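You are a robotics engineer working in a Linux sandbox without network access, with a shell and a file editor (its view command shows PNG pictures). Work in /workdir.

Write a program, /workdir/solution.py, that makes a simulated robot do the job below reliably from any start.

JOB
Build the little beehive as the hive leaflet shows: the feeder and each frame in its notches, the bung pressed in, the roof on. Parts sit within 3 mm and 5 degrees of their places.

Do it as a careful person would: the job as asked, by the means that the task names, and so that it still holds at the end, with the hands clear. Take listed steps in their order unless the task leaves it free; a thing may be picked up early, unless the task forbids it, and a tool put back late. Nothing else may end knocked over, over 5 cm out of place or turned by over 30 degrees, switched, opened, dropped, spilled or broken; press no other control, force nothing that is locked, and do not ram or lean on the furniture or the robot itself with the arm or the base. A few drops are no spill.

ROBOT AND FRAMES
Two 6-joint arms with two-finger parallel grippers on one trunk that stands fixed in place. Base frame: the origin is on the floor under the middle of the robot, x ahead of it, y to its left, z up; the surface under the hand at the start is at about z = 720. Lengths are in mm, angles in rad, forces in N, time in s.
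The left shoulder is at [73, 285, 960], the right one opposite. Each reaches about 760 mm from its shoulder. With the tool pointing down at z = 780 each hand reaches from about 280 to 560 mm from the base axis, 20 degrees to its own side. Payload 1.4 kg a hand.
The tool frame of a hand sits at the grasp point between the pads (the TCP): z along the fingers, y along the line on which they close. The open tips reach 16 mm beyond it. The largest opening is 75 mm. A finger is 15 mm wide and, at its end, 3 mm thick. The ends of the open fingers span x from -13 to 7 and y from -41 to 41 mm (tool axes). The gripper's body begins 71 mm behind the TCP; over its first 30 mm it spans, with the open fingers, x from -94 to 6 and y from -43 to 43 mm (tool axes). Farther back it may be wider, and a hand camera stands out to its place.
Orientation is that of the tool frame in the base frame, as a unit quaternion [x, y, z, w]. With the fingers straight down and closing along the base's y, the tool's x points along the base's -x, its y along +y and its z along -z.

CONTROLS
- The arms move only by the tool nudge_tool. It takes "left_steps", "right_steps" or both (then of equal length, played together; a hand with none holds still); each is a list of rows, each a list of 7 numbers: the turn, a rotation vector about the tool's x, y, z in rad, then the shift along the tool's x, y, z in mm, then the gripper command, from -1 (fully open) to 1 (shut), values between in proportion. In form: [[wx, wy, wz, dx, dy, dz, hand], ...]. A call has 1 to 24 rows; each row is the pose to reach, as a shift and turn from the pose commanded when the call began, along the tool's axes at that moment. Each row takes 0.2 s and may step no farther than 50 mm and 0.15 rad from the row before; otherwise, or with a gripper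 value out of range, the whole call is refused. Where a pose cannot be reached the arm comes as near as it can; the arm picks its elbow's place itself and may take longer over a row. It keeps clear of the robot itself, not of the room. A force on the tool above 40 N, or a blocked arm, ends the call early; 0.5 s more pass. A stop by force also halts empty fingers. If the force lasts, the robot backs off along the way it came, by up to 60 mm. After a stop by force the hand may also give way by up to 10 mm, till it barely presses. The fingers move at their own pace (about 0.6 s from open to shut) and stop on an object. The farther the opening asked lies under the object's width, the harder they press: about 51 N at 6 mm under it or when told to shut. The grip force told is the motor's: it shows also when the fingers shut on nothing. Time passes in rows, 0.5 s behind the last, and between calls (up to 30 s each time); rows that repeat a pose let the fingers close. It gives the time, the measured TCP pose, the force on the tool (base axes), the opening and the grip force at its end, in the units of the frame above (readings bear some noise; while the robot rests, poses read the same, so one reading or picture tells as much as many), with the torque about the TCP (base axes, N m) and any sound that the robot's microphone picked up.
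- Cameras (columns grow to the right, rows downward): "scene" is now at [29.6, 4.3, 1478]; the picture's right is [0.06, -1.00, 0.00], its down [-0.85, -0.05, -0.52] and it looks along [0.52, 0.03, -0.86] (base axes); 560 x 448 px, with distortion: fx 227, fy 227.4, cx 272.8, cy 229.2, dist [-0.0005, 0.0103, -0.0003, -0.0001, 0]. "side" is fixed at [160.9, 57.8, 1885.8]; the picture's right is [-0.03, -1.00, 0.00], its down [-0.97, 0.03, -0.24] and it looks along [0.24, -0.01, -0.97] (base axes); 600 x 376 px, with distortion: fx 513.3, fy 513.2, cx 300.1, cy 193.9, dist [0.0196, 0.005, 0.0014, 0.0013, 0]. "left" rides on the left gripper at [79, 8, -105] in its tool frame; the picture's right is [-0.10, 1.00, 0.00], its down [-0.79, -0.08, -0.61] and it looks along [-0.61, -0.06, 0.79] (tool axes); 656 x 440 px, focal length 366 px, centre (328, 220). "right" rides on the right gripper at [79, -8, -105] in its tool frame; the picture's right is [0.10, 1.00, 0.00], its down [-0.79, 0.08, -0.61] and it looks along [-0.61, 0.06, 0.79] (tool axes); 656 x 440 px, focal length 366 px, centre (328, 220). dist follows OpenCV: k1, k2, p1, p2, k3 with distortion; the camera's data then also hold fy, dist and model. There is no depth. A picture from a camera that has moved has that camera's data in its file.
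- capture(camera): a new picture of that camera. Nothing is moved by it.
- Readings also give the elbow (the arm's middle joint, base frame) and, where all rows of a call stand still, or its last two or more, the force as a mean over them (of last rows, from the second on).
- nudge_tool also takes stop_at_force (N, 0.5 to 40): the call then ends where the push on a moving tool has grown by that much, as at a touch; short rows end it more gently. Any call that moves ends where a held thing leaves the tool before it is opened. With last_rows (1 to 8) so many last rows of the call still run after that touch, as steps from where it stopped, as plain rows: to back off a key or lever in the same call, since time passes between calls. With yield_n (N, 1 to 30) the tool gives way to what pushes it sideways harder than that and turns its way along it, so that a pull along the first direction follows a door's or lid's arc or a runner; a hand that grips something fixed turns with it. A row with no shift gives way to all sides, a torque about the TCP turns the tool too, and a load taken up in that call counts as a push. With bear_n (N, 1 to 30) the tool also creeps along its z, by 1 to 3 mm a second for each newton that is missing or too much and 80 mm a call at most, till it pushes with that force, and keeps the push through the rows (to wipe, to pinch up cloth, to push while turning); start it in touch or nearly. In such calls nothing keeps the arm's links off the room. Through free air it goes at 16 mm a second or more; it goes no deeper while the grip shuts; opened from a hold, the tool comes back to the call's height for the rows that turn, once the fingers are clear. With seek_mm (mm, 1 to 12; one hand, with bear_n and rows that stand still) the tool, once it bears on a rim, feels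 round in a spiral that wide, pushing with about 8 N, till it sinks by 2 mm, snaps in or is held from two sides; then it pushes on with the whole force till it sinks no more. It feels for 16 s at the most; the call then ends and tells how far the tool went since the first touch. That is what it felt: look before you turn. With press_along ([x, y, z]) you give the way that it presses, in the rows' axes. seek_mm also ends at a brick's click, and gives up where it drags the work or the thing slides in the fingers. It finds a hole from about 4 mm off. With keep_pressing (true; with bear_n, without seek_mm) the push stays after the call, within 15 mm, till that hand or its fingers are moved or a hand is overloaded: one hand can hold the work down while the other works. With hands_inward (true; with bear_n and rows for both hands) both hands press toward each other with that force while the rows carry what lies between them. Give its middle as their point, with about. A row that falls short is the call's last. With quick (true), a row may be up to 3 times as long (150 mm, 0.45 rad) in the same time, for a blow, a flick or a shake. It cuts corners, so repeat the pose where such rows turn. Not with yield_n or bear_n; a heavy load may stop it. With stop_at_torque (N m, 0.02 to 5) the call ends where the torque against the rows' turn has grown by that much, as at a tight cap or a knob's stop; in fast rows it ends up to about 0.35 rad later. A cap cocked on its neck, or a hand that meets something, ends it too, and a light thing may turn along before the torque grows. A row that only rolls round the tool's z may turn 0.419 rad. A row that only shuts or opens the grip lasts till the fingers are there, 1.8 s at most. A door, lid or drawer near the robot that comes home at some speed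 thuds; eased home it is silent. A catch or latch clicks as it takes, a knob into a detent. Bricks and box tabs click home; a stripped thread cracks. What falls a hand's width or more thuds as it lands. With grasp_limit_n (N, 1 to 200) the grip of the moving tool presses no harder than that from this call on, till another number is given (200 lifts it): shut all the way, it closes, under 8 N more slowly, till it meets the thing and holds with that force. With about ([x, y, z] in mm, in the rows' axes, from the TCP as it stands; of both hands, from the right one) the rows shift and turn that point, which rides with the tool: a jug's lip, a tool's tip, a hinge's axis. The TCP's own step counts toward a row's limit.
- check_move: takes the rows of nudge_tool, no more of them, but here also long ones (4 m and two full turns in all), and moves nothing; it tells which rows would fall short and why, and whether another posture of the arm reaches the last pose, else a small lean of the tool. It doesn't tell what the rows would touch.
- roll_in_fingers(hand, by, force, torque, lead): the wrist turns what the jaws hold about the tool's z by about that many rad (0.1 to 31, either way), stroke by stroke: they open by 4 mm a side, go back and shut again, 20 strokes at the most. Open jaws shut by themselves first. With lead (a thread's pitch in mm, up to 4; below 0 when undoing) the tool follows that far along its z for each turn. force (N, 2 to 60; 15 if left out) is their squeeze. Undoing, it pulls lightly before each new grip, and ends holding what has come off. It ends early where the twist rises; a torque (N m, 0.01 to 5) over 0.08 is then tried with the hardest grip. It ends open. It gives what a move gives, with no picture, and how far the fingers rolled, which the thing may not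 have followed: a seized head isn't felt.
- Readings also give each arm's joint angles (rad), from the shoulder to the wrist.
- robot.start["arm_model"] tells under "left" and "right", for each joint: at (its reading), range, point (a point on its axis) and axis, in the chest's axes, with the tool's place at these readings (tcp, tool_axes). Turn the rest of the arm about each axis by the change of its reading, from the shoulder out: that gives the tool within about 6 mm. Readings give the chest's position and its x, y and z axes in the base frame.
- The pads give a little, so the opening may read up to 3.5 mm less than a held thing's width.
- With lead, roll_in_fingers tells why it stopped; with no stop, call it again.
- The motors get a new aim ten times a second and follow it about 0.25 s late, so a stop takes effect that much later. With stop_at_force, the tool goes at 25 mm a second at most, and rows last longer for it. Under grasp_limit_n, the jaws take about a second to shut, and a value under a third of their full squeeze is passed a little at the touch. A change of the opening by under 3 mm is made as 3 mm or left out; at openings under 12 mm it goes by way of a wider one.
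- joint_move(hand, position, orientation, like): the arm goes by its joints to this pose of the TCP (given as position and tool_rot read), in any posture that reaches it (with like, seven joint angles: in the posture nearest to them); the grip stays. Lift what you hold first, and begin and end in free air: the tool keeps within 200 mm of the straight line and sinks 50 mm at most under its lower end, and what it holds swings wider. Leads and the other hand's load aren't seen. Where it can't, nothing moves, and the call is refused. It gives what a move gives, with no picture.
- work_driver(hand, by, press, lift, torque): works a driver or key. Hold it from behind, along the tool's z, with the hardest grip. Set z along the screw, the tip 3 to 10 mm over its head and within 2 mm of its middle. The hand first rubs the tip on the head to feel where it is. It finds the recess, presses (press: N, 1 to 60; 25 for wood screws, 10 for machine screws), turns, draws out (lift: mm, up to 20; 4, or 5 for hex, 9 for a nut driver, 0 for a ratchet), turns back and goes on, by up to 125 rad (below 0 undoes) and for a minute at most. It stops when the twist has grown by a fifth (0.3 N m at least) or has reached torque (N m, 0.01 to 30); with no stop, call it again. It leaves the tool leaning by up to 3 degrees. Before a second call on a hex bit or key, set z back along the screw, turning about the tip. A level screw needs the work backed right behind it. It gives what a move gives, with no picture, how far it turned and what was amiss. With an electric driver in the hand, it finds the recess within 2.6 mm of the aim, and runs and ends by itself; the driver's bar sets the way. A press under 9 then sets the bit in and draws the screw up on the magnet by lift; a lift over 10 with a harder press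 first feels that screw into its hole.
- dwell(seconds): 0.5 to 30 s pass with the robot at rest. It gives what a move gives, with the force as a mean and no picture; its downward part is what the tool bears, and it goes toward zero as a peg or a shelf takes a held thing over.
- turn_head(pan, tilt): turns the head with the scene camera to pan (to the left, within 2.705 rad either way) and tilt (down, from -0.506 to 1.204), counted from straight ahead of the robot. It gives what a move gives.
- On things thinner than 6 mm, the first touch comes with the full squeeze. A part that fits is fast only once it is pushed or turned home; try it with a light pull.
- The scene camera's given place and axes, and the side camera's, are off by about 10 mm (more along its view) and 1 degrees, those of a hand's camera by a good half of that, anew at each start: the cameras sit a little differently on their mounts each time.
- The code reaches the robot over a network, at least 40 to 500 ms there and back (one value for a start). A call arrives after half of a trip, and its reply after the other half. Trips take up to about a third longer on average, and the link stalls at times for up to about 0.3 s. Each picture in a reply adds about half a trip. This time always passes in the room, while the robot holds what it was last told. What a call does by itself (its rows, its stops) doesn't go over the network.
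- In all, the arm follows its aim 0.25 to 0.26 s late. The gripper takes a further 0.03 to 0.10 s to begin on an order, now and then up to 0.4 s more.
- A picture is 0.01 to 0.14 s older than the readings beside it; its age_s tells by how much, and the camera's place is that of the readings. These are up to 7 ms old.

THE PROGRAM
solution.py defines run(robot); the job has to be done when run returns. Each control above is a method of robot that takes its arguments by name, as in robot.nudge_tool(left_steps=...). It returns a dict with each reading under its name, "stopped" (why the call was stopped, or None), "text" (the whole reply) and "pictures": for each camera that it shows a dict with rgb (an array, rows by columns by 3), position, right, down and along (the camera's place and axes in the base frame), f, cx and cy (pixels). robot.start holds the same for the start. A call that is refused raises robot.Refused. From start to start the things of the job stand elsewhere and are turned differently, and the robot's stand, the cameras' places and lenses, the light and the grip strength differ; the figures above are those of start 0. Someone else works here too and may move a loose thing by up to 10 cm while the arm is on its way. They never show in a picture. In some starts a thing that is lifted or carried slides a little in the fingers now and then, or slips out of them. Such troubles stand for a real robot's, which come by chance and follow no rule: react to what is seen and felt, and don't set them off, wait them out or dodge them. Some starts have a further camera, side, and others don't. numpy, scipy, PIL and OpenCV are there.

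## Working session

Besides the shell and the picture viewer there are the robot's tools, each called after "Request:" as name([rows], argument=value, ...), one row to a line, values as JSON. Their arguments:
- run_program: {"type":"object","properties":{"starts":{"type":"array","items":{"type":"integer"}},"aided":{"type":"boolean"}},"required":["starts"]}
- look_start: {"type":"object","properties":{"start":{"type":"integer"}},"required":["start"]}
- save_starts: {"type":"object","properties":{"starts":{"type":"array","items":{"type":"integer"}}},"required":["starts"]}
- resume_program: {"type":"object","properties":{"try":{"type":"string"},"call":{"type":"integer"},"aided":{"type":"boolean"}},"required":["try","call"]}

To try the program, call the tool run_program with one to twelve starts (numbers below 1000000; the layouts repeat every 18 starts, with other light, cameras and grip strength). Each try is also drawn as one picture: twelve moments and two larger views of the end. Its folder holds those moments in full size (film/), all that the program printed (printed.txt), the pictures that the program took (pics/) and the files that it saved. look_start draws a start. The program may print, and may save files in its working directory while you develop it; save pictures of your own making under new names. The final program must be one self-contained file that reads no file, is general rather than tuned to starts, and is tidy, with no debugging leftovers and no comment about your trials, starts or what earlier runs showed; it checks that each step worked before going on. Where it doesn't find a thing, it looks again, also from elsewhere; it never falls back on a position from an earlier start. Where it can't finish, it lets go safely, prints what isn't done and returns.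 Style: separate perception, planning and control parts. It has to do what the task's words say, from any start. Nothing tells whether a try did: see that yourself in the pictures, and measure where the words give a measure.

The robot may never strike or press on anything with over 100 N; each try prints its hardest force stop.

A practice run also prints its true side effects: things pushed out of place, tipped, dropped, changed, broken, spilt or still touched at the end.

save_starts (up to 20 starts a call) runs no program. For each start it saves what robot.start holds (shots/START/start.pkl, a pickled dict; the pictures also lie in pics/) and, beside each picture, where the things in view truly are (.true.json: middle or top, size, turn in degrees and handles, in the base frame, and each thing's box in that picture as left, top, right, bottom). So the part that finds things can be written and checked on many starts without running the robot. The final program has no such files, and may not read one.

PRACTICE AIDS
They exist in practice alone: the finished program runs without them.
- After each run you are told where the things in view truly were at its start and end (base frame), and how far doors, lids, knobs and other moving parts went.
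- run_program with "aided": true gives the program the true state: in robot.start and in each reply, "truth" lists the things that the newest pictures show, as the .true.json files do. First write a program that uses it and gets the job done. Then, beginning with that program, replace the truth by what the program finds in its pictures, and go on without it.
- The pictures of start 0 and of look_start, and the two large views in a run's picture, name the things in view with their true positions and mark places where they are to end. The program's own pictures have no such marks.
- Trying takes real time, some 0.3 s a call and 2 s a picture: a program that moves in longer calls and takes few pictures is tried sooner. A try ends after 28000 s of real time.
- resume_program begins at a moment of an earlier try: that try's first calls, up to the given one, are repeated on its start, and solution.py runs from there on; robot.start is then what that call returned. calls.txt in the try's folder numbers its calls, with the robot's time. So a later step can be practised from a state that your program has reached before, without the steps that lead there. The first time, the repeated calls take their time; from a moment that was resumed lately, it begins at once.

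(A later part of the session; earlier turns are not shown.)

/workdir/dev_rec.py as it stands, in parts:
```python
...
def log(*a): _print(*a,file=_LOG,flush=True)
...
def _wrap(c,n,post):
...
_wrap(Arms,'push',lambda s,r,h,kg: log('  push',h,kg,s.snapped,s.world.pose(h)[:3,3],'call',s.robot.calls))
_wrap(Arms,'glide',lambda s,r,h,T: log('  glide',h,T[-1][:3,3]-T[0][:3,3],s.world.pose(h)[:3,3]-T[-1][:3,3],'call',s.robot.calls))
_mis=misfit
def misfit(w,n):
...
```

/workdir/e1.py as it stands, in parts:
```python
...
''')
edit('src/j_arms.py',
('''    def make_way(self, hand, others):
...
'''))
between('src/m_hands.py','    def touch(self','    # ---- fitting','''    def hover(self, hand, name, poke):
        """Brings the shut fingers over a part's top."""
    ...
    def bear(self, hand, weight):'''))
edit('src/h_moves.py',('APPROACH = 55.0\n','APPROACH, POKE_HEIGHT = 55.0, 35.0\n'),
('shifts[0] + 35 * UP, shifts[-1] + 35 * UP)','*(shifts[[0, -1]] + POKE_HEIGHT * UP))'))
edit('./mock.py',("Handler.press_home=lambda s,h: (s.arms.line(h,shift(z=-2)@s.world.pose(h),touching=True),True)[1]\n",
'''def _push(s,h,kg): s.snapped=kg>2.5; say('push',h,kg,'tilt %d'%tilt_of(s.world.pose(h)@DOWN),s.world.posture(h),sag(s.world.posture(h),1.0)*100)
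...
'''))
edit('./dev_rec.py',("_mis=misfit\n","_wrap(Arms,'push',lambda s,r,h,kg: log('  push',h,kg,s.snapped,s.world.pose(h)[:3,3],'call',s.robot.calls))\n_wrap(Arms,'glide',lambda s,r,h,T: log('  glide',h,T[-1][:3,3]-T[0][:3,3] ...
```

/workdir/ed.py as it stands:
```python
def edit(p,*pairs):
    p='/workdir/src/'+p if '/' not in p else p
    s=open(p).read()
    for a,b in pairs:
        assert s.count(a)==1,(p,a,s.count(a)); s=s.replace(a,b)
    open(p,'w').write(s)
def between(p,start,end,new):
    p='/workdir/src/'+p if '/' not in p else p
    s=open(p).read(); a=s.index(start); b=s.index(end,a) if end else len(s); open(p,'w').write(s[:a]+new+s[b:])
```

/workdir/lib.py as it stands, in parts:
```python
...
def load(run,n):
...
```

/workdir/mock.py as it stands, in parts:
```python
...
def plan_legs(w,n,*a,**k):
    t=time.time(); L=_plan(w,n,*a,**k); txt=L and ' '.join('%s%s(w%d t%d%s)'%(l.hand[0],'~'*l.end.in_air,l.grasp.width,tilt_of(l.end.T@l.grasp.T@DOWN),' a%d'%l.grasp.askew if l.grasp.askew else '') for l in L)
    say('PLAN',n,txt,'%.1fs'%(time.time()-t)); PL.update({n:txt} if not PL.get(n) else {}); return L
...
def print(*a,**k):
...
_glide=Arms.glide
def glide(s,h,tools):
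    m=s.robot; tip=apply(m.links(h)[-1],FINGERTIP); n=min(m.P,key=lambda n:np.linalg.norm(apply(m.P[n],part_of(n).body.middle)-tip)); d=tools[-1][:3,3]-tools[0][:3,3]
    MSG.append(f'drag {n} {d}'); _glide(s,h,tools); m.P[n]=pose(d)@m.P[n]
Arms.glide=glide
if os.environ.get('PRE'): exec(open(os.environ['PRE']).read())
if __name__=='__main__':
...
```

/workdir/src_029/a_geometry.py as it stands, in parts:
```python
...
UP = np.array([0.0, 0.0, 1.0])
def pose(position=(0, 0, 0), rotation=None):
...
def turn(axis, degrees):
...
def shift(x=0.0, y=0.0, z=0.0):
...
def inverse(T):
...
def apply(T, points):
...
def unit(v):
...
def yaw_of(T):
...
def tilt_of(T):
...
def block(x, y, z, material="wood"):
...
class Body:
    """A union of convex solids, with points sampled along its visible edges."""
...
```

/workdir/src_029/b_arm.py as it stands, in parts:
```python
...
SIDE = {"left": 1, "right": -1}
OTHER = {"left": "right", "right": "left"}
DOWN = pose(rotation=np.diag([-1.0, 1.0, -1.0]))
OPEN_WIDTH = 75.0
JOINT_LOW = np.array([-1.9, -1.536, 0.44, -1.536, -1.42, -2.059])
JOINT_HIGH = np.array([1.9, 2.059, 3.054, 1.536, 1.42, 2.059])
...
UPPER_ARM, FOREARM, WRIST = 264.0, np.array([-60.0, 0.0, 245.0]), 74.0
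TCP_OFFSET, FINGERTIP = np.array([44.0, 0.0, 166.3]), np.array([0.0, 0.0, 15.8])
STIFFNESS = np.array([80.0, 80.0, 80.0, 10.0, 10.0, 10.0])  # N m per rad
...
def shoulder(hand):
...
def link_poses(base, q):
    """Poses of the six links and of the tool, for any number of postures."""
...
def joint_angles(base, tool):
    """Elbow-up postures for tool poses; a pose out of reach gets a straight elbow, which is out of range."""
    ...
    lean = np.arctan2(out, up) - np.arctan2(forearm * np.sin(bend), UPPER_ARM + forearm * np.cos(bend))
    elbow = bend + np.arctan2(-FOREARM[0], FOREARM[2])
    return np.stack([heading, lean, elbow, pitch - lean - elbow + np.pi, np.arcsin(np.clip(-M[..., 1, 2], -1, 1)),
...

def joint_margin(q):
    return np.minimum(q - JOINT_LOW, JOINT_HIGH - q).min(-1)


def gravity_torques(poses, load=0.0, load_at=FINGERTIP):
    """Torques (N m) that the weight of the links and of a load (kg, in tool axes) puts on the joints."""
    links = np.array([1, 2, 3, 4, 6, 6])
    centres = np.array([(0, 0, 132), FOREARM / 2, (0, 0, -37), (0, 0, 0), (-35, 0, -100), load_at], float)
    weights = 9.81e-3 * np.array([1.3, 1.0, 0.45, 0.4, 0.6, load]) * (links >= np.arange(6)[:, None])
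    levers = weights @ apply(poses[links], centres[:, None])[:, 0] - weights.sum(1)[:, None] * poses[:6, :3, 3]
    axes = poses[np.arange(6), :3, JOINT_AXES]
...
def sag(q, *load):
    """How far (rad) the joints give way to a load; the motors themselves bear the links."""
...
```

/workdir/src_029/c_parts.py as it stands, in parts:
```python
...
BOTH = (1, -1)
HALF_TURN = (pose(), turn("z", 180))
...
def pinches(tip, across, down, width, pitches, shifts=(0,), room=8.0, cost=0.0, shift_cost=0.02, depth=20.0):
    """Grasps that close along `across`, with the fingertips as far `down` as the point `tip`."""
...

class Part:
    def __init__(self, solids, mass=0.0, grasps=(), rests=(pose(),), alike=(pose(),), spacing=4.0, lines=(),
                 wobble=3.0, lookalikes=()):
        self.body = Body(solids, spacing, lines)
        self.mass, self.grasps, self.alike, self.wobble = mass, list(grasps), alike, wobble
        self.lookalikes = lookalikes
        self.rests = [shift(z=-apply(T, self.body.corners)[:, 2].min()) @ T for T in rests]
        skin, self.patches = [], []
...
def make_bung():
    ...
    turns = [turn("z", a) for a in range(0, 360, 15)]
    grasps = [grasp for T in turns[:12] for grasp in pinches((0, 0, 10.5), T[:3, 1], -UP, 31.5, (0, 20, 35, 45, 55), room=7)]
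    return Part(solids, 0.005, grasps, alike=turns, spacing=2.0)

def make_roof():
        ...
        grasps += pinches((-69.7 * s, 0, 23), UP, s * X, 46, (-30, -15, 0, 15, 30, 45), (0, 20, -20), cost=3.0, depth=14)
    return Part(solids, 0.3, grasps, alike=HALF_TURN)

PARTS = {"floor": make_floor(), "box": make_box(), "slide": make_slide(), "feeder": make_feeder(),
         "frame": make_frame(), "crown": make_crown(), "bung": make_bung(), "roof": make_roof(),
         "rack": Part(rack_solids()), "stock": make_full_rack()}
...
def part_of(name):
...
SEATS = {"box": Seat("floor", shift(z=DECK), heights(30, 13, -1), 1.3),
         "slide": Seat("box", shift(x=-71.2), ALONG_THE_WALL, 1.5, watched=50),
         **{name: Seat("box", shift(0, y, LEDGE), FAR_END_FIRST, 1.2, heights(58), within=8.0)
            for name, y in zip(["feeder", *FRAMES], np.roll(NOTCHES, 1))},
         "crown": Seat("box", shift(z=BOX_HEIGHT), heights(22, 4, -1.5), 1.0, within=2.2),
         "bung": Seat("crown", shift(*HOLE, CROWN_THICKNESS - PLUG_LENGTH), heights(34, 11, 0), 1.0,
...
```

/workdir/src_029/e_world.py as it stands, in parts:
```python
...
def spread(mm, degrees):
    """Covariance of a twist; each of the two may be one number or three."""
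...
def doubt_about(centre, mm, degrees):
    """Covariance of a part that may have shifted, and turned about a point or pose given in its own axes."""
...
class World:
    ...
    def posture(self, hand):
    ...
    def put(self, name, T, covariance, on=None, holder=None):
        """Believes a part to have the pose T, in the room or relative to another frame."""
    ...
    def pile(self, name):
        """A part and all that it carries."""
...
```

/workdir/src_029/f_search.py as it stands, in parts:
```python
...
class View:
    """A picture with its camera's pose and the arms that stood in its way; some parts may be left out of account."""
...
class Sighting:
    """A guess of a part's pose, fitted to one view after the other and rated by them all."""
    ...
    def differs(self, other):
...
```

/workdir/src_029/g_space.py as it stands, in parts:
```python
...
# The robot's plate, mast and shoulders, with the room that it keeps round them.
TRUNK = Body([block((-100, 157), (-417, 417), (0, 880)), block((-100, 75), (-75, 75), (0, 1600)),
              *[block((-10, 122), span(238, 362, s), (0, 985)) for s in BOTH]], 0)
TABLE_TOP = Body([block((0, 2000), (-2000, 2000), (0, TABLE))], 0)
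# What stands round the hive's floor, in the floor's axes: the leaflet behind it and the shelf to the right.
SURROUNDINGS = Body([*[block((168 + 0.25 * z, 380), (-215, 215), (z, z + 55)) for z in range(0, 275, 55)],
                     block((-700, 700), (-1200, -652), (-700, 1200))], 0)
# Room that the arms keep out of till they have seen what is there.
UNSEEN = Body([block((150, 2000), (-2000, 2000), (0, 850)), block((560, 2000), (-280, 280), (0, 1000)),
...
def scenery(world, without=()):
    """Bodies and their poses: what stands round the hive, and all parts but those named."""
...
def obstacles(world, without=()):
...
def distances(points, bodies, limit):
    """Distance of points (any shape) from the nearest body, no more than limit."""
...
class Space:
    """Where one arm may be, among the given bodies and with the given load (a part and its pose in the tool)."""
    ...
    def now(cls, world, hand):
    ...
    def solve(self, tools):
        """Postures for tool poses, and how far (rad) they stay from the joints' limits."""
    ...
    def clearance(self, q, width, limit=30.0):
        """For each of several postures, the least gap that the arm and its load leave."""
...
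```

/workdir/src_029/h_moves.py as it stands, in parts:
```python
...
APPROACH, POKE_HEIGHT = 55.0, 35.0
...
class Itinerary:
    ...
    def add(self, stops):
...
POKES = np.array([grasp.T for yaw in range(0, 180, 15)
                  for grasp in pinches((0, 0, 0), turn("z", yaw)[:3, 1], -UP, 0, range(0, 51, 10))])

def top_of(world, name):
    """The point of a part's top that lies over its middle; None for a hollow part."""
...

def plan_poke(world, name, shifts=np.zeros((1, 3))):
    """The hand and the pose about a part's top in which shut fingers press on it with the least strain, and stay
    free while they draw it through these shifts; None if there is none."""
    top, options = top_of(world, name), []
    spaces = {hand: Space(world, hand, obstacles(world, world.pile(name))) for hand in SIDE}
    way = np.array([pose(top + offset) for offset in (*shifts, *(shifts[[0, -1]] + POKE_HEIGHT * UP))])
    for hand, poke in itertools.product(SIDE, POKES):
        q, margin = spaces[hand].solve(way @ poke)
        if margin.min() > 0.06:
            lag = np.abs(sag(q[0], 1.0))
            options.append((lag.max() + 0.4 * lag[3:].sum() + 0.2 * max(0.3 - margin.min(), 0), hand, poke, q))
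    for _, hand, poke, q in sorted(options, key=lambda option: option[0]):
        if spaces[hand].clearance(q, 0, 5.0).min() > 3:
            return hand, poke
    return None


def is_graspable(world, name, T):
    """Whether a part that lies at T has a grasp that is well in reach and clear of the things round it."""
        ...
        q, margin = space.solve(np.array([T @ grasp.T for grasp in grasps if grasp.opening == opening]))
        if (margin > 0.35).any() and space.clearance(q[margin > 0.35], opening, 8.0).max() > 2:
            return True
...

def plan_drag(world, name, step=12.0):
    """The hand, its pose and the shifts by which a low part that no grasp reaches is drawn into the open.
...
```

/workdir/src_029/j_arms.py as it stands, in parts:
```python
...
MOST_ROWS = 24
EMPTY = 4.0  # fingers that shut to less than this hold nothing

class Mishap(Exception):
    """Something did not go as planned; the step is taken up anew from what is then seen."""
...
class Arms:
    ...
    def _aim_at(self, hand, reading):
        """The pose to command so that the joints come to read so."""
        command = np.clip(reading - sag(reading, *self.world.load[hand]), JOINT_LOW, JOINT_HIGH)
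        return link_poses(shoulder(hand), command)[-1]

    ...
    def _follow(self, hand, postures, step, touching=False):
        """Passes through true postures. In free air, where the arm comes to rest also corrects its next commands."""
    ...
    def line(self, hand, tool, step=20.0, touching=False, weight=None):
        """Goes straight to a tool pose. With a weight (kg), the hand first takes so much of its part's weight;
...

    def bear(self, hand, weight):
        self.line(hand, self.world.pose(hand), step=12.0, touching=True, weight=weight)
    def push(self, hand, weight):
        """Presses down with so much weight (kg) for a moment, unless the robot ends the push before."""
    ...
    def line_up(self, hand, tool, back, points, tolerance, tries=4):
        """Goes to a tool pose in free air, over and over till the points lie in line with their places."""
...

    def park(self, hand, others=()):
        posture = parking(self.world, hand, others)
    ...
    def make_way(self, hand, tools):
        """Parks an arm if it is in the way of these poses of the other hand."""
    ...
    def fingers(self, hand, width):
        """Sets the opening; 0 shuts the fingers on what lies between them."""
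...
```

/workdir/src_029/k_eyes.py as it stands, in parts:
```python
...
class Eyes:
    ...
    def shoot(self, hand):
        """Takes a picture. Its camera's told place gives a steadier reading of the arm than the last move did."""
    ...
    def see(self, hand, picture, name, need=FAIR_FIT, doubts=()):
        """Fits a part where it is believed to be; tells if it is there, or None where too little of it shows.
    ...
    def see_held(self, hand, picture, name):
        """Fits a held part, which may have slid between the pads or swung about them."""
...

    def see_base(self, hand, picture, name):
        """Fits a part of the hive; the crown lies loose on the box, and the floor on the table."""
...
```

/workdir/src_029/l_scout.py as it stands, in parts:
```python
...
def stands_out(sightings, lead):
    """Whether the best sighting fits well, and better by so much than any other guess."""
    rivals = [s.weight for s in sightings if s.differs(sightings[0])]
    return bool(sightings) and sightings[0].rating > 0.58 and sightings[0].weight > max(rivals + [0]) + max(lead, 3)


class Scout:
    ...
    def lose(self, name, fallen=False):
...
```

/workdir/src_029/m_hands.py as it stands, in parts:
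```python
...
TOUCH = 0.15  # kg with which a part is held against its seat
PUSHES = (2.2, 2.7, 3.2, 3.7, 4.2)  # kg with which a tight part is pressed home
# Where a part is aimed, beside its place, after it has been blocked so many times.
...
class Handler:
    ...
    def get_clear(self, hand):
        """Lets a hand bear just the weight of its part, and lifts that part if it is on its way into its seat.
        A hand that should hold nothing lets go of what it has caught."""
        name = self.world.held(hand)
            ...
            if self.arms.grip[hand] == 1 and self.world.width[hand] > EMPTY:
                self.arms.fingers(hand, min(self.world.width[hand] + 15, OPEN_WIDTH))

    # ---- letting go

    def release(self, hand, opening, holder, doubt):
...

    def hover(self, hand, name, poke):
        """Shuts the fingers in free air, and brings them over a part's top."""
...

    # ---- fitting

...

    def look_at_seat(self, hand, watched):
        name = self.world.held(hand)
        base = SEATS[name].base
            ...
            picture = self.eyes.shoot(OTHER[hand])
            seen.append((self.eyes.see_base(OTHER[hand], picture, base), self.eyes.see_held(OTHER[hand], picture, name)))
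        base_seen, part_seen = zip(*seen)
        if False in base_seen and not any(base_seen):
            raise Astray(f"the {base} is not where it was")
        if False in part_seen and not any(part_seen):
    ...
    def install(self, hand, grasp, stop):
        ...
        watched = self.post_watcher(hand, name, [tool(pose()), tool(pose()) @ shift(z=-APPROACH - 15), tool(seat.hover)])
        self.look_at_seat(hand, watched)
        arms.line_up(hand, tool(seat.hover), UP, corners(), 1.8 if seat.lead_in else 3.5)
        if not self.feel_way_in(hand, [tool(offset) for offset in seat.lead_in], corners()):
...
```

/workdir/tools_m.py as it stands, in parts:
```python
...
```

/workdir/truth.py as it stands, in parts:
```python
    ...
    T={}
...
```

```bash
cd /workdir; export OMP_NUM_THREADS=1 OPENBLAS_NUM_THREADS=1; cat > t_.py <<'E'
from ed import *
edit('b_arm.py',
('''def joint_margin(q):
    return np.minimum(q - JOINT_LOW, JOINT_HIGH - q).min(-1)
''','''def joint_margin(q):
    """How far (rad) postures stay from the joints' limits; for the elbow, 100 mm of spare reach count as 1."""
    spare_reach = 0.645 * ((q[..., 2] - STRAIGHT_ELBOW) ** 2 - (JOINT_LOW[2] - STRAIGHT_ELBOW) ** 2)
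    return np.minimum(np.minimum(q - JOINT_LOW, JOINT_HIGH - q).min(-1), spare_reach)


def within_limits(q):
    """The nearest posture that the joints allow; where the elbow has to bend, the hand keeps its direction."""
    return np.clip(q + max(JOINT_LOW[2] - q[2], 0) * np.array([0, -0.49, 1, -0.51, 0, 0]), JOINT_LOW, JOINT_HIGH)
'''),
('''TCP_OFFSET, FINGERTIP''','''STRAIGHT_ELBOW = np.arctan2(-FOREARM[0], FOREARM[2])
TCP_OFFSET, FINGERTIP'''),
('elbow = bend + np.arctan2(-FOREARM[0], FOREARM[2])','elbow = bend + STRAIGHT_ELBOW'))
edit('c_parts.py',
('''                 wobble=3.0, lookalikes=()):''','''                 wobble=3.0, lookalikes=(), hooks=()):'''),
('''        self.lookalikes = lookalikes
''','''        self.lookalikes, self.hooks = lookalikes, np.array(hooks)
'''),
('''class Part:
''','''class Part:
    """A part's shape and what can be done with it. In the `alike` poses it is the same, in the `lookalikes` it only
    seems so. It may lie askew by `wobble` degrees. At the `hooks`, fingertips stand behind its handle."""

'''),
('''    return Part(solids, 0.3, grasps, alike=HALF_TURN)''','''    return Part(solids, 0.3, grasps, alike=HALF_TURN, hooks=[(38.0 * s, 0, 46) for s in BOTH])'''))
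edit('g_space.py',
('block((-100, 157), (-417, 417), (0, 880))','block((-100, 168), (-428, 428), (0, 880))'),
('''# Room that the arms keep out of''','''BEYOND_THE_TABLE = Body([block((-900, -242), (-900, 900), (-99, 99)), block((-900, 900), (-900, -602), (-99, 99))], 0)
# Room that the arms keep out of'''),
('''# What stands round the hive's floor, in the floor's axes: the leaflet behind it and the shelf to the right.''',
'''# In the axes of the hive's floor: the leaflet behind it and the shelf to its right, and where the table ends.'''))
edit('h_moves.py',
('''def plan_poke(world, name, shifts=np.zeros((1, 3))):
    """The hand and the pose about a part's top in which shut fingers press on it with the least strain, and stay
    free while they draw it through these shifts; None if there is none."""
    top, options = top_of(world, name), []
    spaces = {hand: Space(world, hand, obstacles(world, world.pile(name))) for hand in SIDE}
    way = np.array([pose(top + offset) for offset in (*shifts, *(shifts[[0, -1]] + POKE_HEIGHT * UP))])
    for hand, poke in itertools.product(SIDE, POKES):
        q, margin = spaces[hand].solve(way @ poke)
        if margin.min() > 0.06:
            lag = np.abs(sag(q[0], 1.0))
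            options.append((lag.max() + 0.4 * lag[3:].sum() + 0.2 * max(0.3 - margin.min(), 0), hand, poke, q))
    for _, hand, poke, q in sorted(options, key=lambda option: option[0]):
        if spaces[hand].clearance(q, 0, 5.0).min() > 3:
            return hand, poke
    return None
''','''def plan_poke(world, name, point, shifts=np.zeros((1, 3))):
    """The hand and the pose in which shut fingers press on a point of a part with the least strain, and stay
    free while they draw it through these shifts; None if there is none."""
    spaces, options = {hand: Space(world, hand, obstacles(world, world.pile(name))) for hand in SIDE}, []
    way = np.array([pose(point + offset) for offset in (*shifts, *(shifts[[0, -1]] + POKE_HEIGHT * UP))])
    for hand, poke in itertools.product(SIDE, POKES):
        q, margin = spaces[hand].solve(way @ poke)
        if margin.min() > 0.04:
            lag = np.abs(sag(q[0], 1.0))
            options.append((lag.max() + 0.4 * lag[3:].sum() + 0.2 * max(0.3 - margin.min(), 0), hand, poke, q))
    for _, hand, poke, q in sorted(options, key=lambda option: option[0]):
        if spaces[hand].clearance(q, 0, 5.0).min() > 3:
            return Poke(hand, inverse(world.pose(name)) @ pose(point), poke, shifts)
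    return None
'''),
('''def top_of(world, name):''','''class Poke(collections.namedtuple("Poke", "hand spot lean shifts")):
    """Shut fingers that lean so are set on a spot of a part, and drawn through these shifts."""

    def tool(self, part_pose):
        return pose((part_pose @ self.spot)[:3, 3]) @ self.lean


def top_of(world, name):'''),
('''        if (margin > 0.35).any() and space.clearance(q[margin > 0.35], opening, 8.0).max() > 2:''',
'''        if (margin > 0.25).any() and space.clearance(q[margin > 0.25], opening, 8.0).max() > 2:'''))
between('h_moves.py','def plan_drag',None,'''def drag_hold(world, name, ways):
    """Where the fingertips take hold of a part to draw it, which of these directions it can then go in, and how far
    they move before it follows. They pull on a handle from behind; on a bare top they would slide downhill."""
    part, T = part_of(name), world.pose(name)
    if len(part.hooks):
        hook = max(apply(T, part.hooks), key=lambda point: point[0])
        pull = (apply(T, part.body.middle) - hook) * [1, 1, 0]
        return hook, ways @ unit(pull) > 0.85, 0.4 * pull
    normal = T[:3, np.abs(T[2, :3]).argmax()]
    return top_of(world, name), ways @ normal * normal[2] < 0.1, np.zeros(3)


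def plan_drag(world, name, step=12.0):
    """The poke by which a low part that no grasp reaches is drawn into the open; None if there is none."""
    part, T = part_of(name), world.pose(name)
    skin, size = apply(T, part.skin), part.body.high - part.body.low
    if top_of(world, name) is None or size[np.abs(T[2, :3]).argmax()] > size.min():
        return None
    shifts = np.array([(x, y, 0) for x in step * np.arange(-15, 16) for y in step * np.arange(-15, 16)])
    moves, start = shifts - shifts[:, None], len(shifts) // 2
    point, possible, slack = drag_hold(world, name, unit(moves))
    bodies = [(TRUNK, pose()), (BEYOND_THE_TABLE, world.pose("floor"))] + scenery(world, world.pile(name))
    gaps = distances(skin + 4 * UP + shifts[:, None], bodies, 15.0).min(1)
    lengths = np.linalg.norm(moves, axis=2)
    lengths *= (lengths < 1.5 * step) * possible * (gaps > min(gaps[start], 3) - 1) * (1 + (15 - gaps) / 5)
    costs, before = dijkstra(lengths, indices=start, return_predecessors=True)
    for goal in np.argsort(costs)[1:np.isfinite(costs).sum()]:
        worth_trying = np.abs(shifts[goal]).max() < 4 * step or not (shifts[goal] / step % 2).any()
        if worth_trying and is_graspable(world, name, pose(shifts[goal]) @ T):
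            path = [goal]
            while path[0] != start:
                path.insert(0, before[path[0]])
            poke = plan_poke(world, name, point, np.vstack([shifts[start], shifts[path[1:]] + slack]))
            if poke:
                return poke
    return None
''')
edit('j_arms.py',
('''        command = np.clip(reading - sag(reading, *self.world.load[hand]), JOINT_LOW, JOINT_HIGH)
        return link_poses(shoulder(hand), command)[-1]''','''        return link_poses(shoulder(hand), within_limits(reading - sag(reading, *self.world.load[hand])))[-1]'''))
between('j_arms.py','    def glide(','    def bear(','''    def glide(self, hand, shifts):
        """Draws the fingertips slowly through these shifts, and lets them sink with what they stand on.
        Each command leads by as much as the drag has kept the joints behind so far."""
        world, lead = self.world, 0.0
        base, start = world.value[hand, "base"], world.pose(hand)
        for offset in (*shifts[1:], shifts[-1], shifts[-1]):
            tool = pose(offset) @ start
            self._follow(hand, joint_angles(base, tool)[None] + lead, 8.0, touching=True)
            sunk = min(apply(world.pose(hand), FINGERTIP)[2] - apply(tool, FINGERTIP)[2], 0)
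            lead = np.clip(lead + joint_angles(base, shift(z=sunk) @ tool) - world.posture(hand), -MOST_LEAD, MOST_LEAD)

''')
edit('j_arms.py',('''EMPTY = 4.0''','''MOST_LEAD = 0.07  # rad by which a joint is urged on against a drag
EMPTY = 4.0'''))
between('m_hands.py','    def hover(','    # ---- fitting','''    def hover(self, name, poke):
        """Shuts the fingers in free air, and brings them over their spot on a part."""
        hand, tool = poke.hand, poke.tool(self.world.pose(name))
        if self.arms.is_close(hand):
            self.arms.park(hand)
        self.arms.fingers(hand, 0)
        if self.world.width[hand] > EMPTY:
            raise Mishap(f"something is between the {hand} fingers")
        self.arms.make_way(OTHER[hand], np.array([tool, shift(z=POKE_HEIGHT) @ tool]))
        self.go_to(hand, shift(z=POKE_HEIGHT) @ tool)

    def touch(self, name, poke):
        """Sets the shut fingertips down on their spot."""
        tool = poke.tool(self.world.pose(name))
        self.arms.line_up(poke.hand, shift(z=9) @ tool, UP, FINGERTIP[None], 1.5)
        self.arms.line(poke.hand, shift(z=-2) @ tool, step=6.0, touching=True)
        self.arms.bear(poke.hand, -2 * TOUCH)

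    def rise(self, hand):
        self.arms.bear(hand, 0.0)
        self.arms.line(hand, shift(z=POKE_HEIGHT) @ self.world.pose(hand))

    def drag(self, name):
        """Draws a part that no grasp reaches into the open, where it is looked for anew."""
        world, poke = self.world, plan_drag(self.world, name)
        if poke is None:
            self.scout.lose(name)
            raise Mishap(f"the {name} is out of reach")
        self.hover(name, poke)
        if self.confirm(poke.hand, name):
            self.touch(name, poke)
            self.arms.bear(poke.hand, -TOUCH if len(part_of(name).hooks) else -DRAG)
            self.arms.glide(poke.hand, poke.shifts)
            world.put(name, pose(poke.shifts[-1]) @ world.pose(name), spread(10, 10))
            self.scout.last_rest[name] = world.pose(name)
            self.rise(poke.hand)
            self.scout.lose(name)

    def press_in(self, name):
        """Presses a part that lies in its seat home, ever harder; tells if it was heard to snap in."""
        poke = plan_poke(self.world, name, top_of(self.world, name))
        if poke is None:
            raise Mishap(f"no hand can press on the {name}")
        self.hover(name, poke)
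        for weight in PUSHES:
            picture = self.eyes.shoot(poke.hand)
            self.eyes.see_base(poke.hand, picture, SEATS[name].base)
            if self.eyes.see(poke.hand, picture, name, 0.5) is False:
                self.scout.lose(name, fallen=True)
                raise Mishap(f"the {name} is not seen in its place")
            self.touch(name, poke)
            self.arms.push(poke.hand, weight)
            self.rise(poke.hand)
            if self.arms.snapped:
                return True
        return False

''')
edit('m_hands.py',
('''PUSHES = ''','''DRAG = 0.5  # kg with which the fingertips bear on a top to draw it along
PUSHES = '''),
('''                self.arms.fingers(hand, min(self.world.width[hand] + 15, OPEN_WIDTH))
''','''                self.arms.fingers(hand, min(self.world.width[hand] + 15, OPEN_WIDTH))
            if self.arms.is_close(hand):
                self.arms.line(hand, self.world.pose(hand) @ shift(z=-25))
'''),
('''        A hand that should hold nothing lets go of what it has caught."""''','''        A hand that should hold nothing lets go of what it has caught, and draws back from what it may touch."""'''),
('''    def look_at_seat(self, hand, watched):
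''','''    def look_at_seat(self, hand, watched, first=False):
'''),
('''            seen.append((self.eyes.see_base(OTHER[hand], picture, base), self.eyes.see_held(OTHER[hand], picture, name)))
''','''            seen.append((self.eyes.see_base(OTHER[hand], picture, base), self.eyes.see_held(OTHER[hand], picture, name)))
            if first and self.eyes.is_turned_round(OTHER[hand], picture, name):
                raise Mishap(f"the {name} is held the wrong way round")
'''),
('''        self.look_at_seat(hand, watched)
        arms.line_up(hand, tool(seat.hover)''','''        self.look_at_seat(hand, watched, first=True)
        arms.line_up(hand, tool(seat.hover)'''))
edit('j_arms.py',('''    def park(self, hand, others=()):''','''    def is_close(self, hand):
        """Whether an arm is so close to something that it may touch it."""
        return Space.now(self.world, hand).clearance(self.world.posture(hand)[None], self.world.width[hand])[0] < 8

    def park(self, hand, others=()):'''))
edit('k_eyes.py',('''    def see_base(self''','''    def is_turned_round(self, hand, picture, name):
        """Whether a held part clearly shows in a pose that only looks like the one believed; it is then believed so."""
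        world, part = self.world, part_of(name)
        view, doubt, turns = View(world, hand, picture), doubt_about(part.body.middle, 3, 2), [pose(), *part.lookalikes]
        weights = [Sighting(name, world.pose(name) @ T, doubt).add(view).weight for T in turns]
        turned = max(weights) > weights[0] + 22
        if turned:
            world.put(name, turns[np.argmax(weights)], doubt, on=name, holder=world.holder[name])
        return turned

    def see_base(self'''))
edit('l_scout.py',('''    """Whether the best sighting fits well, and better by so much than any other guess."""
    rivals = [s.weight for s in sightings if s.differs(sightings[0])]
    return bool(sightings) and sightings[0].rating > 0.58 and sightings[0].weight > max(rivals + [0]) + max(lead, 3)
''','''    """Whether the best sighting fits well, and better than any other guess by a lead that grows with its size."""
    rival = max([s.weight for s in sightings if s.differs(sightings[0])] + [0])
    return bool(sightings) and sightings[0].rating > 0.58 and sightings[0].weight > rival + max(lead, 3) * (1 + rival / 400)
'''))
edit('./mock.py',('''d=tools[-1][:3,3]-tools[0][:3,3]''','''d=tools[-1]-(15*unit(tools[-1]) if n=='roof' else 0)'''),
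('''Arms.glide=glide''','''Arms.glide=glide
Eyes.is_turned_round=lambda *a: False'''),
("""' a%d'%l.grasp.askew if l.grasp.askew else '') for l in L)""","""(' a%d'%l.grasp.askew if l.grasp.askew else '')+' m%d'%(100*Space(w,l.hand,()).solve(np.array([l.start.T,l.end.T,l.end.clear])@l.grasp.T)[1].min())) for l in L)"""))
edit('./dev_rec.py',("""log('  glide',h,T[-1][:3,3]-T[0][:3,3],s.world.pose(h)[:3,3]-T[-1][:3,3],'call'""","""log('  glide',h,T[-1],s.world.pose(h)[:3,3],'tilt %d'%tilt_of(s.world.pose(h)@DOWN),'call'"""),
("_mis=misfit","_wrap(Eyes,'is_turned_round',lambda s,r,h,p,n: r and log('  TURNED',n))\n_mis=misfit"))
E
python t_.py; ./build.sh; ALL=1 timeout 570 python mock.py 4,15,12,17 2>&1 | cut -c1-700
```

```text
2751 solution.py
== 4 sim 478 cpu 48 calls 417 bad {'feeder': 4, 'frame 3': 4, 'frame 4': 4, 'frame 5': 3} hits {'box>floor': -4.8, 'slide>floor': -4.7, 'feeder>box': -4.6, 'frame 1>box': -5.0, 'frame 2>box': -5.2, 'frame 3>box': -6.7, 'frame 4>box': -5.6, 'frame 5>box': -5.9, 'crown>box': -6.0, 'crown>feeder': -5.1, 'crown>frame 2': -4.6, 'crown>frame 3': -4.9, 'crown>frame 4': -5.0, 'crown>frame 5': -5.1, 'crown>frame 1': -3.7, 'l>roof': -7.4} 
    {'box': 'l(w13 t12 m10)', 'slide': 'l~(w66 t52 m59) r(w18 t74 m49)', 'feeder': 'r(w18 t29 m16)', 'frame 1': 'l(w18 t39 m35)', 'frame 2': 'l(w18 t49 m28)', 'frame 3': 'r(w18 t49 m18)', 'frame 4': 'r(w18 t49 m28)', 'frame 5': 'r(w18 t39 m10)', 'crown': 'r(w13 t39 m20) r(w13 t49 m31)', 'bung': 'r(w31 t44 m28)', 'roof': 'l(w15 t65 m12)'} 
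    ['drag roof [-120.2   -0.1    0. ]', 'The hive is built.']
== 15 sim 521 cpu 96 calls 437 bad {'frame 2': 3, 'frame 3': 4, 'roof': 3} hits {'box>floor': -4.7, 'r>slide': -2.0, 'slide>floor': -4.2, 'feeder>box': -5.4, 'frame 2>box': -6.5, 'frame 3>box': -5.8, 'frame 4>box': -5.0, 'frame 5>box': -4.7, 'crown>feeder': -3.6} 
    {'box': 'l(w13 t11 m38)', 'slide': 'r~(w66 t90 m39) l(w18 t30 m42)', 'feeder': 'r~(w10 t60 m82) l(w18 t30 m6)', 'frame 1': 'r(w18 t0 m83) l(w18 t10 m16)', 'frame 2': 'r(w18 t30 m11)', 'frame 3': 'r(w18 t30 m33)', 'frame 4': 'r(w18 t20 m20)', 'frame 5': 'r(w18 t20 m38)', 'crown': 'r(w13 t20 m21) l(w13 t30 m51)', 'bung': 'r(w31 t20 m64)', 'roof': 'l(w15 t34 m28)'} 
    ['drag slide [  0. -72.   0.]', 'The hive is built.']
== 12 sim 464 cpu 106 calls 360 bad {'feeder': 3, 'frame 1': 4, 'frame 2': 4, 'frame 4': 3, 'bung': 443, 'roof': 570} hits {'box>floor': -4.7, 'r>slide': -1.7, 'slide>floor': -3.3, 'frame 1>box': -3.6, 'frame 3>box': -4.1, 'frame 4>box': -4.6, 'frame 5>box': -3.6, 'crown>frame 1': -4.6, 'crown>frame 4': -3.6} 
    {'box': 'l(w13 t0 m51)', 'slide': 'r~(w66 t90 m40) l(w18 t30 m41)', 'feeder': 'r(w18 t10 m28)', 'frame 1': 'l(w18 t20 m33)', 'frame 2': 'r(w18 t0 m81) l(w18 t10 m33)', 'frame 3': 'r(w18 t30 m13)', 'frame 4': 'r(w18 t20 m25)', 'frame 5': 'r(w18 t10 m16)', 'crown': 'r(w13 t20 m32)', 'bung': None} 
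    ['drag slide [  0. -12.   0.]', 'Trouble: the bung is out of reach.', 'Not fitted: bung, roof.']
== 17 sim 542 cpu 48 calls 453 bad {'frame 2': 3, 'frame 4': 4} hits {'box>floor': -7.9, 'slide>floor': -3.4, 'feeder>box': -5.0, 'frame 1>box': -5.0, 'frame 2>box': -5.6, 'frame 3>box': -5.7, 'frame 4>box': -6.1, 'frame 5>box': -4.9, 'crown>frame 1': -5.1, 'crown>box': -3.4, 'crown>feeder': -3.6, 'crown>frame 4': -3.4, 'crown>frame 5': -4.0, 'l>roof': -7.1} 
    {'box': 'l(w13 t36 m31)', 'slide': 'r~(w66 t82 m49) l(w18 t74 m60)', 'feeder': 'r(w18 t39 m19)', 'frame 1': 'r(w18 t10 m47) l(w18 t39 m6)', 'frame 2': 'r(w18 t10 m54) l(w18 t49 m31)', 'frame 3': 'r(w18 t49 m7)', 'frame 4': 'r(w18 t49 m26)', 'frame 5': 'r(w18 t39 m19)', 'crown': 'r(w13 t39 m24) r(w13 t49 m30)', 'bung': 'r(w31 t54 m20)', 'roof': 'l~(w15 t87 m37) r(w46 t89 m18)'} 
    ['drag roof [-144.2    0.4    0. ]', 'The hive is built.']
```

```bash
cd /workdir; export OMP_NUM_THREADS=1 OPENBLAS_NUM_THREADS=1; cat > t_.py <<'E'
from lib import *
w,h,p=load('029_start66',155)
T=w.pose('bung'); print(T[:3,3], w.pose('rack')[:3,3])
bodies=obstacles(w,['bung']); sp=Space(w,'right',bodies); tr=Space(w,'right',[(TRUNK,pose())]); ot=Space(w,'right',bodies[1:])
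rows=[]
for g in PARTS['bung'].grasps:
    tools=np.array([T@g.T@shift(z=-d) for d in (0,10,22,36,55)]+[shift(z=d)@T@g.T for d in (10,25)])
    q,m=sp.solve(tools)
    if m.min()>0: rows.append((min(tr.clearance(q,g.opening).min(),ot.clearance(q,g.opening).min()),tr.clearance(q,g.opening).min(),ot.clearance(q,g.opening).min(),m.min(),tilt_of(tools[0]@DOWN),yaw_of(tools[0]@DOWN),*q[0]))
for r in sorted(rows,reverse=True)[:12]: print(np.array(r))
E
python t_.py
```

```text
[ 213.07 -402.26  718.11] [ 308.73 -222.92  729.78]
[ -6.21  -6.21  -2.87   0.15  37.02 -90.49  -0.21   0.2    2.89  -0.1   -0.64  -1.31]
[ -6.24  -6.24   2.78   0.21  22.02 -90.37  -0.48   0.14   2.83  -0.02  -0.35  -1.07]
[ -6.3   -6.3    4.09   0.4    2.17 -90.23  -0.75   0.28   2.64   0.19  -0.03  -0.83]
[ -7.54  -7.54   3.63   0.43   2.17 -75.23  -0.71   0.3    2.61   0.2   -0.03  -0.61]
[-9.93 -4.25 -9.93  0.27  2.17 74.77 -0.32  0.22  2.78  0.13 -0.04  1.62]
[-11.61  -0.34 -11.61   0.31   2.17  59.77  -0.33   0.24   2.74   0.15  -0.04   1.37]
[-13.58  -6.09 -13.58   0.16  47.02 -90.57  -0.04   0.32   2.87  -0.08  -0.83  -1.53]
[-13.89  -6.18 -13.89   0.16   2.17  89.77  -0.33   0.19   2.83   0.11  -0.04   1.9 ]
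[ -14.41  -14.41    3.7     0.36    2.17 -105.23   -0.78    0.26    2.68    0.17   -0.03   -1.06]
[-15.    -4.58 -15.     0.36   2.17  44.77  -0.35   0.27   2.69   0.17  -0.04   1.12]
[ -15.61  -15.61   -8.19    0.26   21.77 -105.46   -0.47    0.17    2.79    0.09   -0.38   -1.36]
[-17.04 -17.04 -13.67   0.4    2.17  29.77  -0.38   0.29   2.65   0.18  -0.04   0.89]
```

```bash
cd /workdir; export OMP_NUM_THREADS=1 OPENBLAS_NUM_THREADS=1; cat > t_.py <<'E'
from lib import *
w,h,p=load('029_start66',155)
T=w.pose('bung'); T[:3,:3]=np.eye(3); T[2,3]=720
bodies=obstacles(w,['bung']); sp=Space(w,'right',bodies); tr=Space(w,'right',[(TRUNK,pose())]); ot=Space(w,'right',bodies[1:])
rows=[]
for a in range(0,180,15):
  for room in (7,5):
   for pitch in (-35,-25,-15,0):
    for g in pinches((0,0,10.5),turn('z',a)[:3,1],-UP,31.5,(pitch,),room=room):
        tools=np.array([T@g.T@shift(z=-d) for d in (0,10,22,36,55)]+[shift(z=d)@T@g.T for d in (10,25)])
        q,m=sp.solve(tools)
        if m.min()>0: rows.append((min(tr.clearance(q,g.opening).min(),ot.clearance(q,g.opening).min()),tr.clearance(q,g.opening).min(),ot.clearance(q,g.opening).min(),m.min(),pitch,room,yaw_of(tools[0]@DOWN),*q[0]))
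for r in sorted(rows,reverse=True)[:12]: print(np.array(r))
E
python t_.py
```

```text
[  4.63   4.63   5.66   0.7  -15.     5.   -75.    -0.82   0.52   2.35   0.51   0.11  -0.48]
[  4.39   4.57   4.39   0.65 -25.     7.    15.    -0.28   0.66   2.22   0.65  -0.23   0.49]
[  2.88   6.4    2.88   0.55 -25.     5.   -45.    -0.67   0.72   2.1    0.77   0.04  -0.12]
[  2.8    2.8    4.07   0.7  -15.     7.   -75.    -0.82   0.52   2.35   0.51   0.11  -0.48]
[  2.72  22.08   2.72   0.36 -35.     5.   -45.    -0.68   0.88   1.92   0.96   0.05  -0.1 ]
[  2.41   4.57   2.41   0.65 -25.     5.    15.    -0.28   0.66   2.22   0.65  -0.23   0.49]
[  1.18   6.4    1.18   0.55 -25.     7.   -45.    -0.67   0.72   2.1    0.77   0.04  -0.12]
[  0.74  20.67   0.74   0.36 -35.     7.   -45.    -0.68   0.88   1.92   0.96   0.05  -0.1 ]
[ -0.08   4.81  -0.08   0.54 -25.     5.   -30.    -0.57   0.72   2.09   0.78  -0.03   0.03]
[ -1.03   5.7   -1.03   0.59 -25.     7.     0.    -0.37   0.69   2.15   0.72  -0.16   0.33]
[ -1.31   4.81  -1.31   0.54 -25.     7.   -30.    -0.57   0.72   2.09   0.78  -0.03   0.03]
[ -1.57  25.59  -1.57   0.35 -35.     5.   -30.    -0.57   0.88   1.91   0.97  -0.03   0.02]
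```

```bash
cd /workdir; export OMP_NUM_THREADS=1 OPENBLAS_NUM_THREADS=1; cat > t_.py <<'E'
from ed import *
edit('c_parts.py',('''    grasps = [grasp for T in turns[:12] for grasp in pinches((0, 0, 10.5), T[:3, 1], -UP, 31.5, (0, 20, 35, 45, 55), room=7)]
''','''    pitches = (-27, -15, 0, 20, 35, 45, 55)
    grasps = [grasp for T in turns[:12] for grasp in pinches((0, 0, 10.5), T[:3, 1], -UP, 31.5, pitches, room=6)]
'''))
E
python t_.py; ALL=1 timeout 570 python mock.py 12,6,2,10,8,1 2>&1 | cut -c1-700 | sed -E 's/hits \{.*\}//'
```

```text
== 12 sim 476 cpu 56 calls 398 bad {'feeder': 3, 'frame 1': 4, 'frame 2': 4, 'frame 4': 3}  
    {'box': 'l(w13 t0 m51)', 'slide': 'r~(w66 t90 m40) l(w18 t30 m41)', 'feeder': 'r(w18 t10 m28)', 'frame 1': 'l(w18 t20 m33)', 'frame 2': 'r(w18 t0 m81) l(w18 t10 m33)', 'frame 3': 'r(w18 t30 m13)', 'frame 4': 'r(w18 t20 m25)', 'frame 5': 'r(w18 t10 m16)', 'crown': 'r(w13 t20 m32)', 'bung': 'r(w31 t14 m33)', 'roof': 'l(w15 t24 m36)'} 
    ['drag slide [  0. -12.   0.]', 'The hive is built.']
== 6 sim 525 cpu 59 calls 451 bad {'frame 1': 3, 'frame 3': 3, 'frame 4': 4, 'frame 5': 3}  
    {'box': 'l(w13 t0 m9)', 'slide': 'r~(w66 t52 m55) l(w18 t74 m51)', 'feeder': 'r(w18 t39 m13)', 'frame 1': 'r(w18 t9 m68) l(w18 t29 m33)', 'frame 2': 'r(w18 t0 m52) l(w18 t29 m19)', 'frame 3': 'r(w18 t49 m8)', 'frame 4': 'r(w18 t49 m30)', 'frame 5': 'r(w18 t39 m12)', 'crown': 'r(w13 t49 m33)', 'bung': 'r(w31 t34 m16)', 'roof': 'l(w15 t24 m15) l(w15 t65 m13)'} 
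    ['drag roof [-48.1   1.4   0. ]', 'The hive is built.']
== 2 sim 509 cpu 113 calls 434 bad {'frame 2': 3, 'frame 4': 4}  
    {'box': 'l(w13 t24 m23)', 'slide': 'r~(w66 t90 m45) l(w18 t74 m39)', 'feeder': 'r(w18 t39 m29)', 'frame 1': 'l(w18 t39 m29)', 'frame 2': 'l(w18 t49 m24)', 'frame 3': 'r(w18 t49 m17)', 'frame 4': 'r(w18 t49 m27)', 'frame 5': 'r(w18 t39 m11)', 'crown': 'r~(w13 t41 m55) l(w13 t69 m69)', 'bung': 'r(w31 t45 m28)', 'roof': 'l(w15 t5 m39) l(w15 t64 m13)'} 
    ['drag roof [-72.2  -1.    0. ]', 'The hive is built.']
== 10 sim 467 cpu 33 calls 396 bad {'feeder': 4, 'frame 1': 3, 'frame 2': 3, 'frame 5': 4}  
    {'box': 'l(w13 t23 m34)', 'slide': 'r~(w66 t75 m25) l(w18 t74 m47)', 'feeder': 'r(w18 t19 m12)', 'frame 1': 'r(w18 t39 m9)', 'frame 2': 'r(w18 t39 m12)', 'frame 3': 'r(w18 t29 m12)', 'frame 4': 'r(w18 t29 m17)', 'frame 5': 'r(w18 t29 m35)', 'crown': 'r(w13 t29 m26)', 'bung': 'r(w31 t35 m39)', 'roof': 'l(w15 t24 m6)'} 
    ['drag roof [-24.2  -0.7   0. ]', 'The hive is built.']
== 8 sim 519 cpu 67 calls 424 bad {'frame 1': 3, 'frame 4': 3, 'frame 5': 3}  
    {'box': 'l(w13 t11 m9)', 'slide': 'r~(w66 t82 m60) l(w18 t75 m52)', 'feeder': 'r(w18 t30 m14)', 'frame 1': 'r(w18 t0 m54) l(w18 t30 m35)', 'frame 2': 'r(w18 t0 m56) l(w18 t30 m22)', 'frame 3': 'r(w18 t50 m15)', 'frame 4': 'r(w18 t50 m25)', 'frame 5': 'r(w18 t40 m9)', 'crown': 'r~(w13 t48 m100) l(w13 t60 m81)', 'bung': 'r(w31 t45 m24)', 'roof': 'l(w15 t64 m19)'} 
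    ['Trouble: no free route for the left arm.', 'The hive is built.']
== 1 sim 491 cpu 25 calls 425 bad {'feeder': 3, 'frame 1': 3, 'frame 5': 3}  
    {'box': 'l(w13 t36 m19)', 'slide': 'r~(w66 t82 m28) l(w18 t74 m57)', 'feeder': 'r(w18 t29 m8)', 'frame 1': 'r(w18 t0 m54) l(w18 t29 m10)', 'frame 2': 'r(w18 t49 m13)', 'frame 3': 'r(w18 t39 m11)', 'frame 4': 'r(w18 t39 m16)', 'frame 5': 'r(w18 t39 m33)', 'crown': 'r(w13 t39 m23)', 'bung': 'r(w31 t34 m26)', 'roof': 'l(w15 t64 m10)'} 
    ['The hive is built.']
```

```bash
cd /workdir; ls; cat build.sh; wc -l src/*; cat v/config.py
```

```text
__pycache__
build.sh
cmp.py
crop.py
dev.py
dev2.py
dev_cap.py
dev_fing.py
dev_id.py
dev_k.py
dev_peek.py
dev_press.py
dev_probe.py
dev_rec.py
dev_seed.py
dev_survey.py
e1.py
ed.py
feel.py
fing.py
fitdim.py
kin0.py
lib.py
lib0.py
lib1.py
m1.py
m2.py
m3.py
m4.py
m5.py
m_box.py
m_floor.py
m_rack.py
m_rest.py
mock.py
mont.py
pics
reach.py
runs
scoreview.py
shots
shots_of.py
show.py
solution.py
src
src_024
src_026
src_029
start0
stats.py
sub.py
t1.py
t2.py
t3.py
t4.py
t5.py
t6.py
t7.py
t8.py
t9.py
t_.py
tools_m.py
tr.py
truth.py
v
why.py
#!/bin/bash
# build.sh [dev files...] : solution.py from src/ plus development tails
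cd /workdir; { first=1; for f in src/*.py "$@"; do [ $first = 1 ] || printf '\n\n'; first=0; cat $f; done; } > solution.py; python -m py_compile solution.py && wc -l solution.py
   211 src/a_geometry.py
   138 src/b_arm.py
   244 src/c_parts.py
   232 src/d_match.py
   204 src/e_world.py
   243 src/f_search.py
   148 src/g_space.py
   311 src/h_moves.py
    78 src/i_views.py
   184 src/j_arms.py
   107 src/k_eyes.py
   201 src/l_scout.py
   276 src/m_hands.py
   149 src/n_job.py
  2726 total
TODO={17:['box','crown','roof'],4:['box','crown','roof'],12:['box','slide','frame 1','frame 2'],15:['box','slide','frame 3'],10:['box','crown','roof'],13:['box','feeder','frame 5','frame 4']}
SURVEY=set()
```

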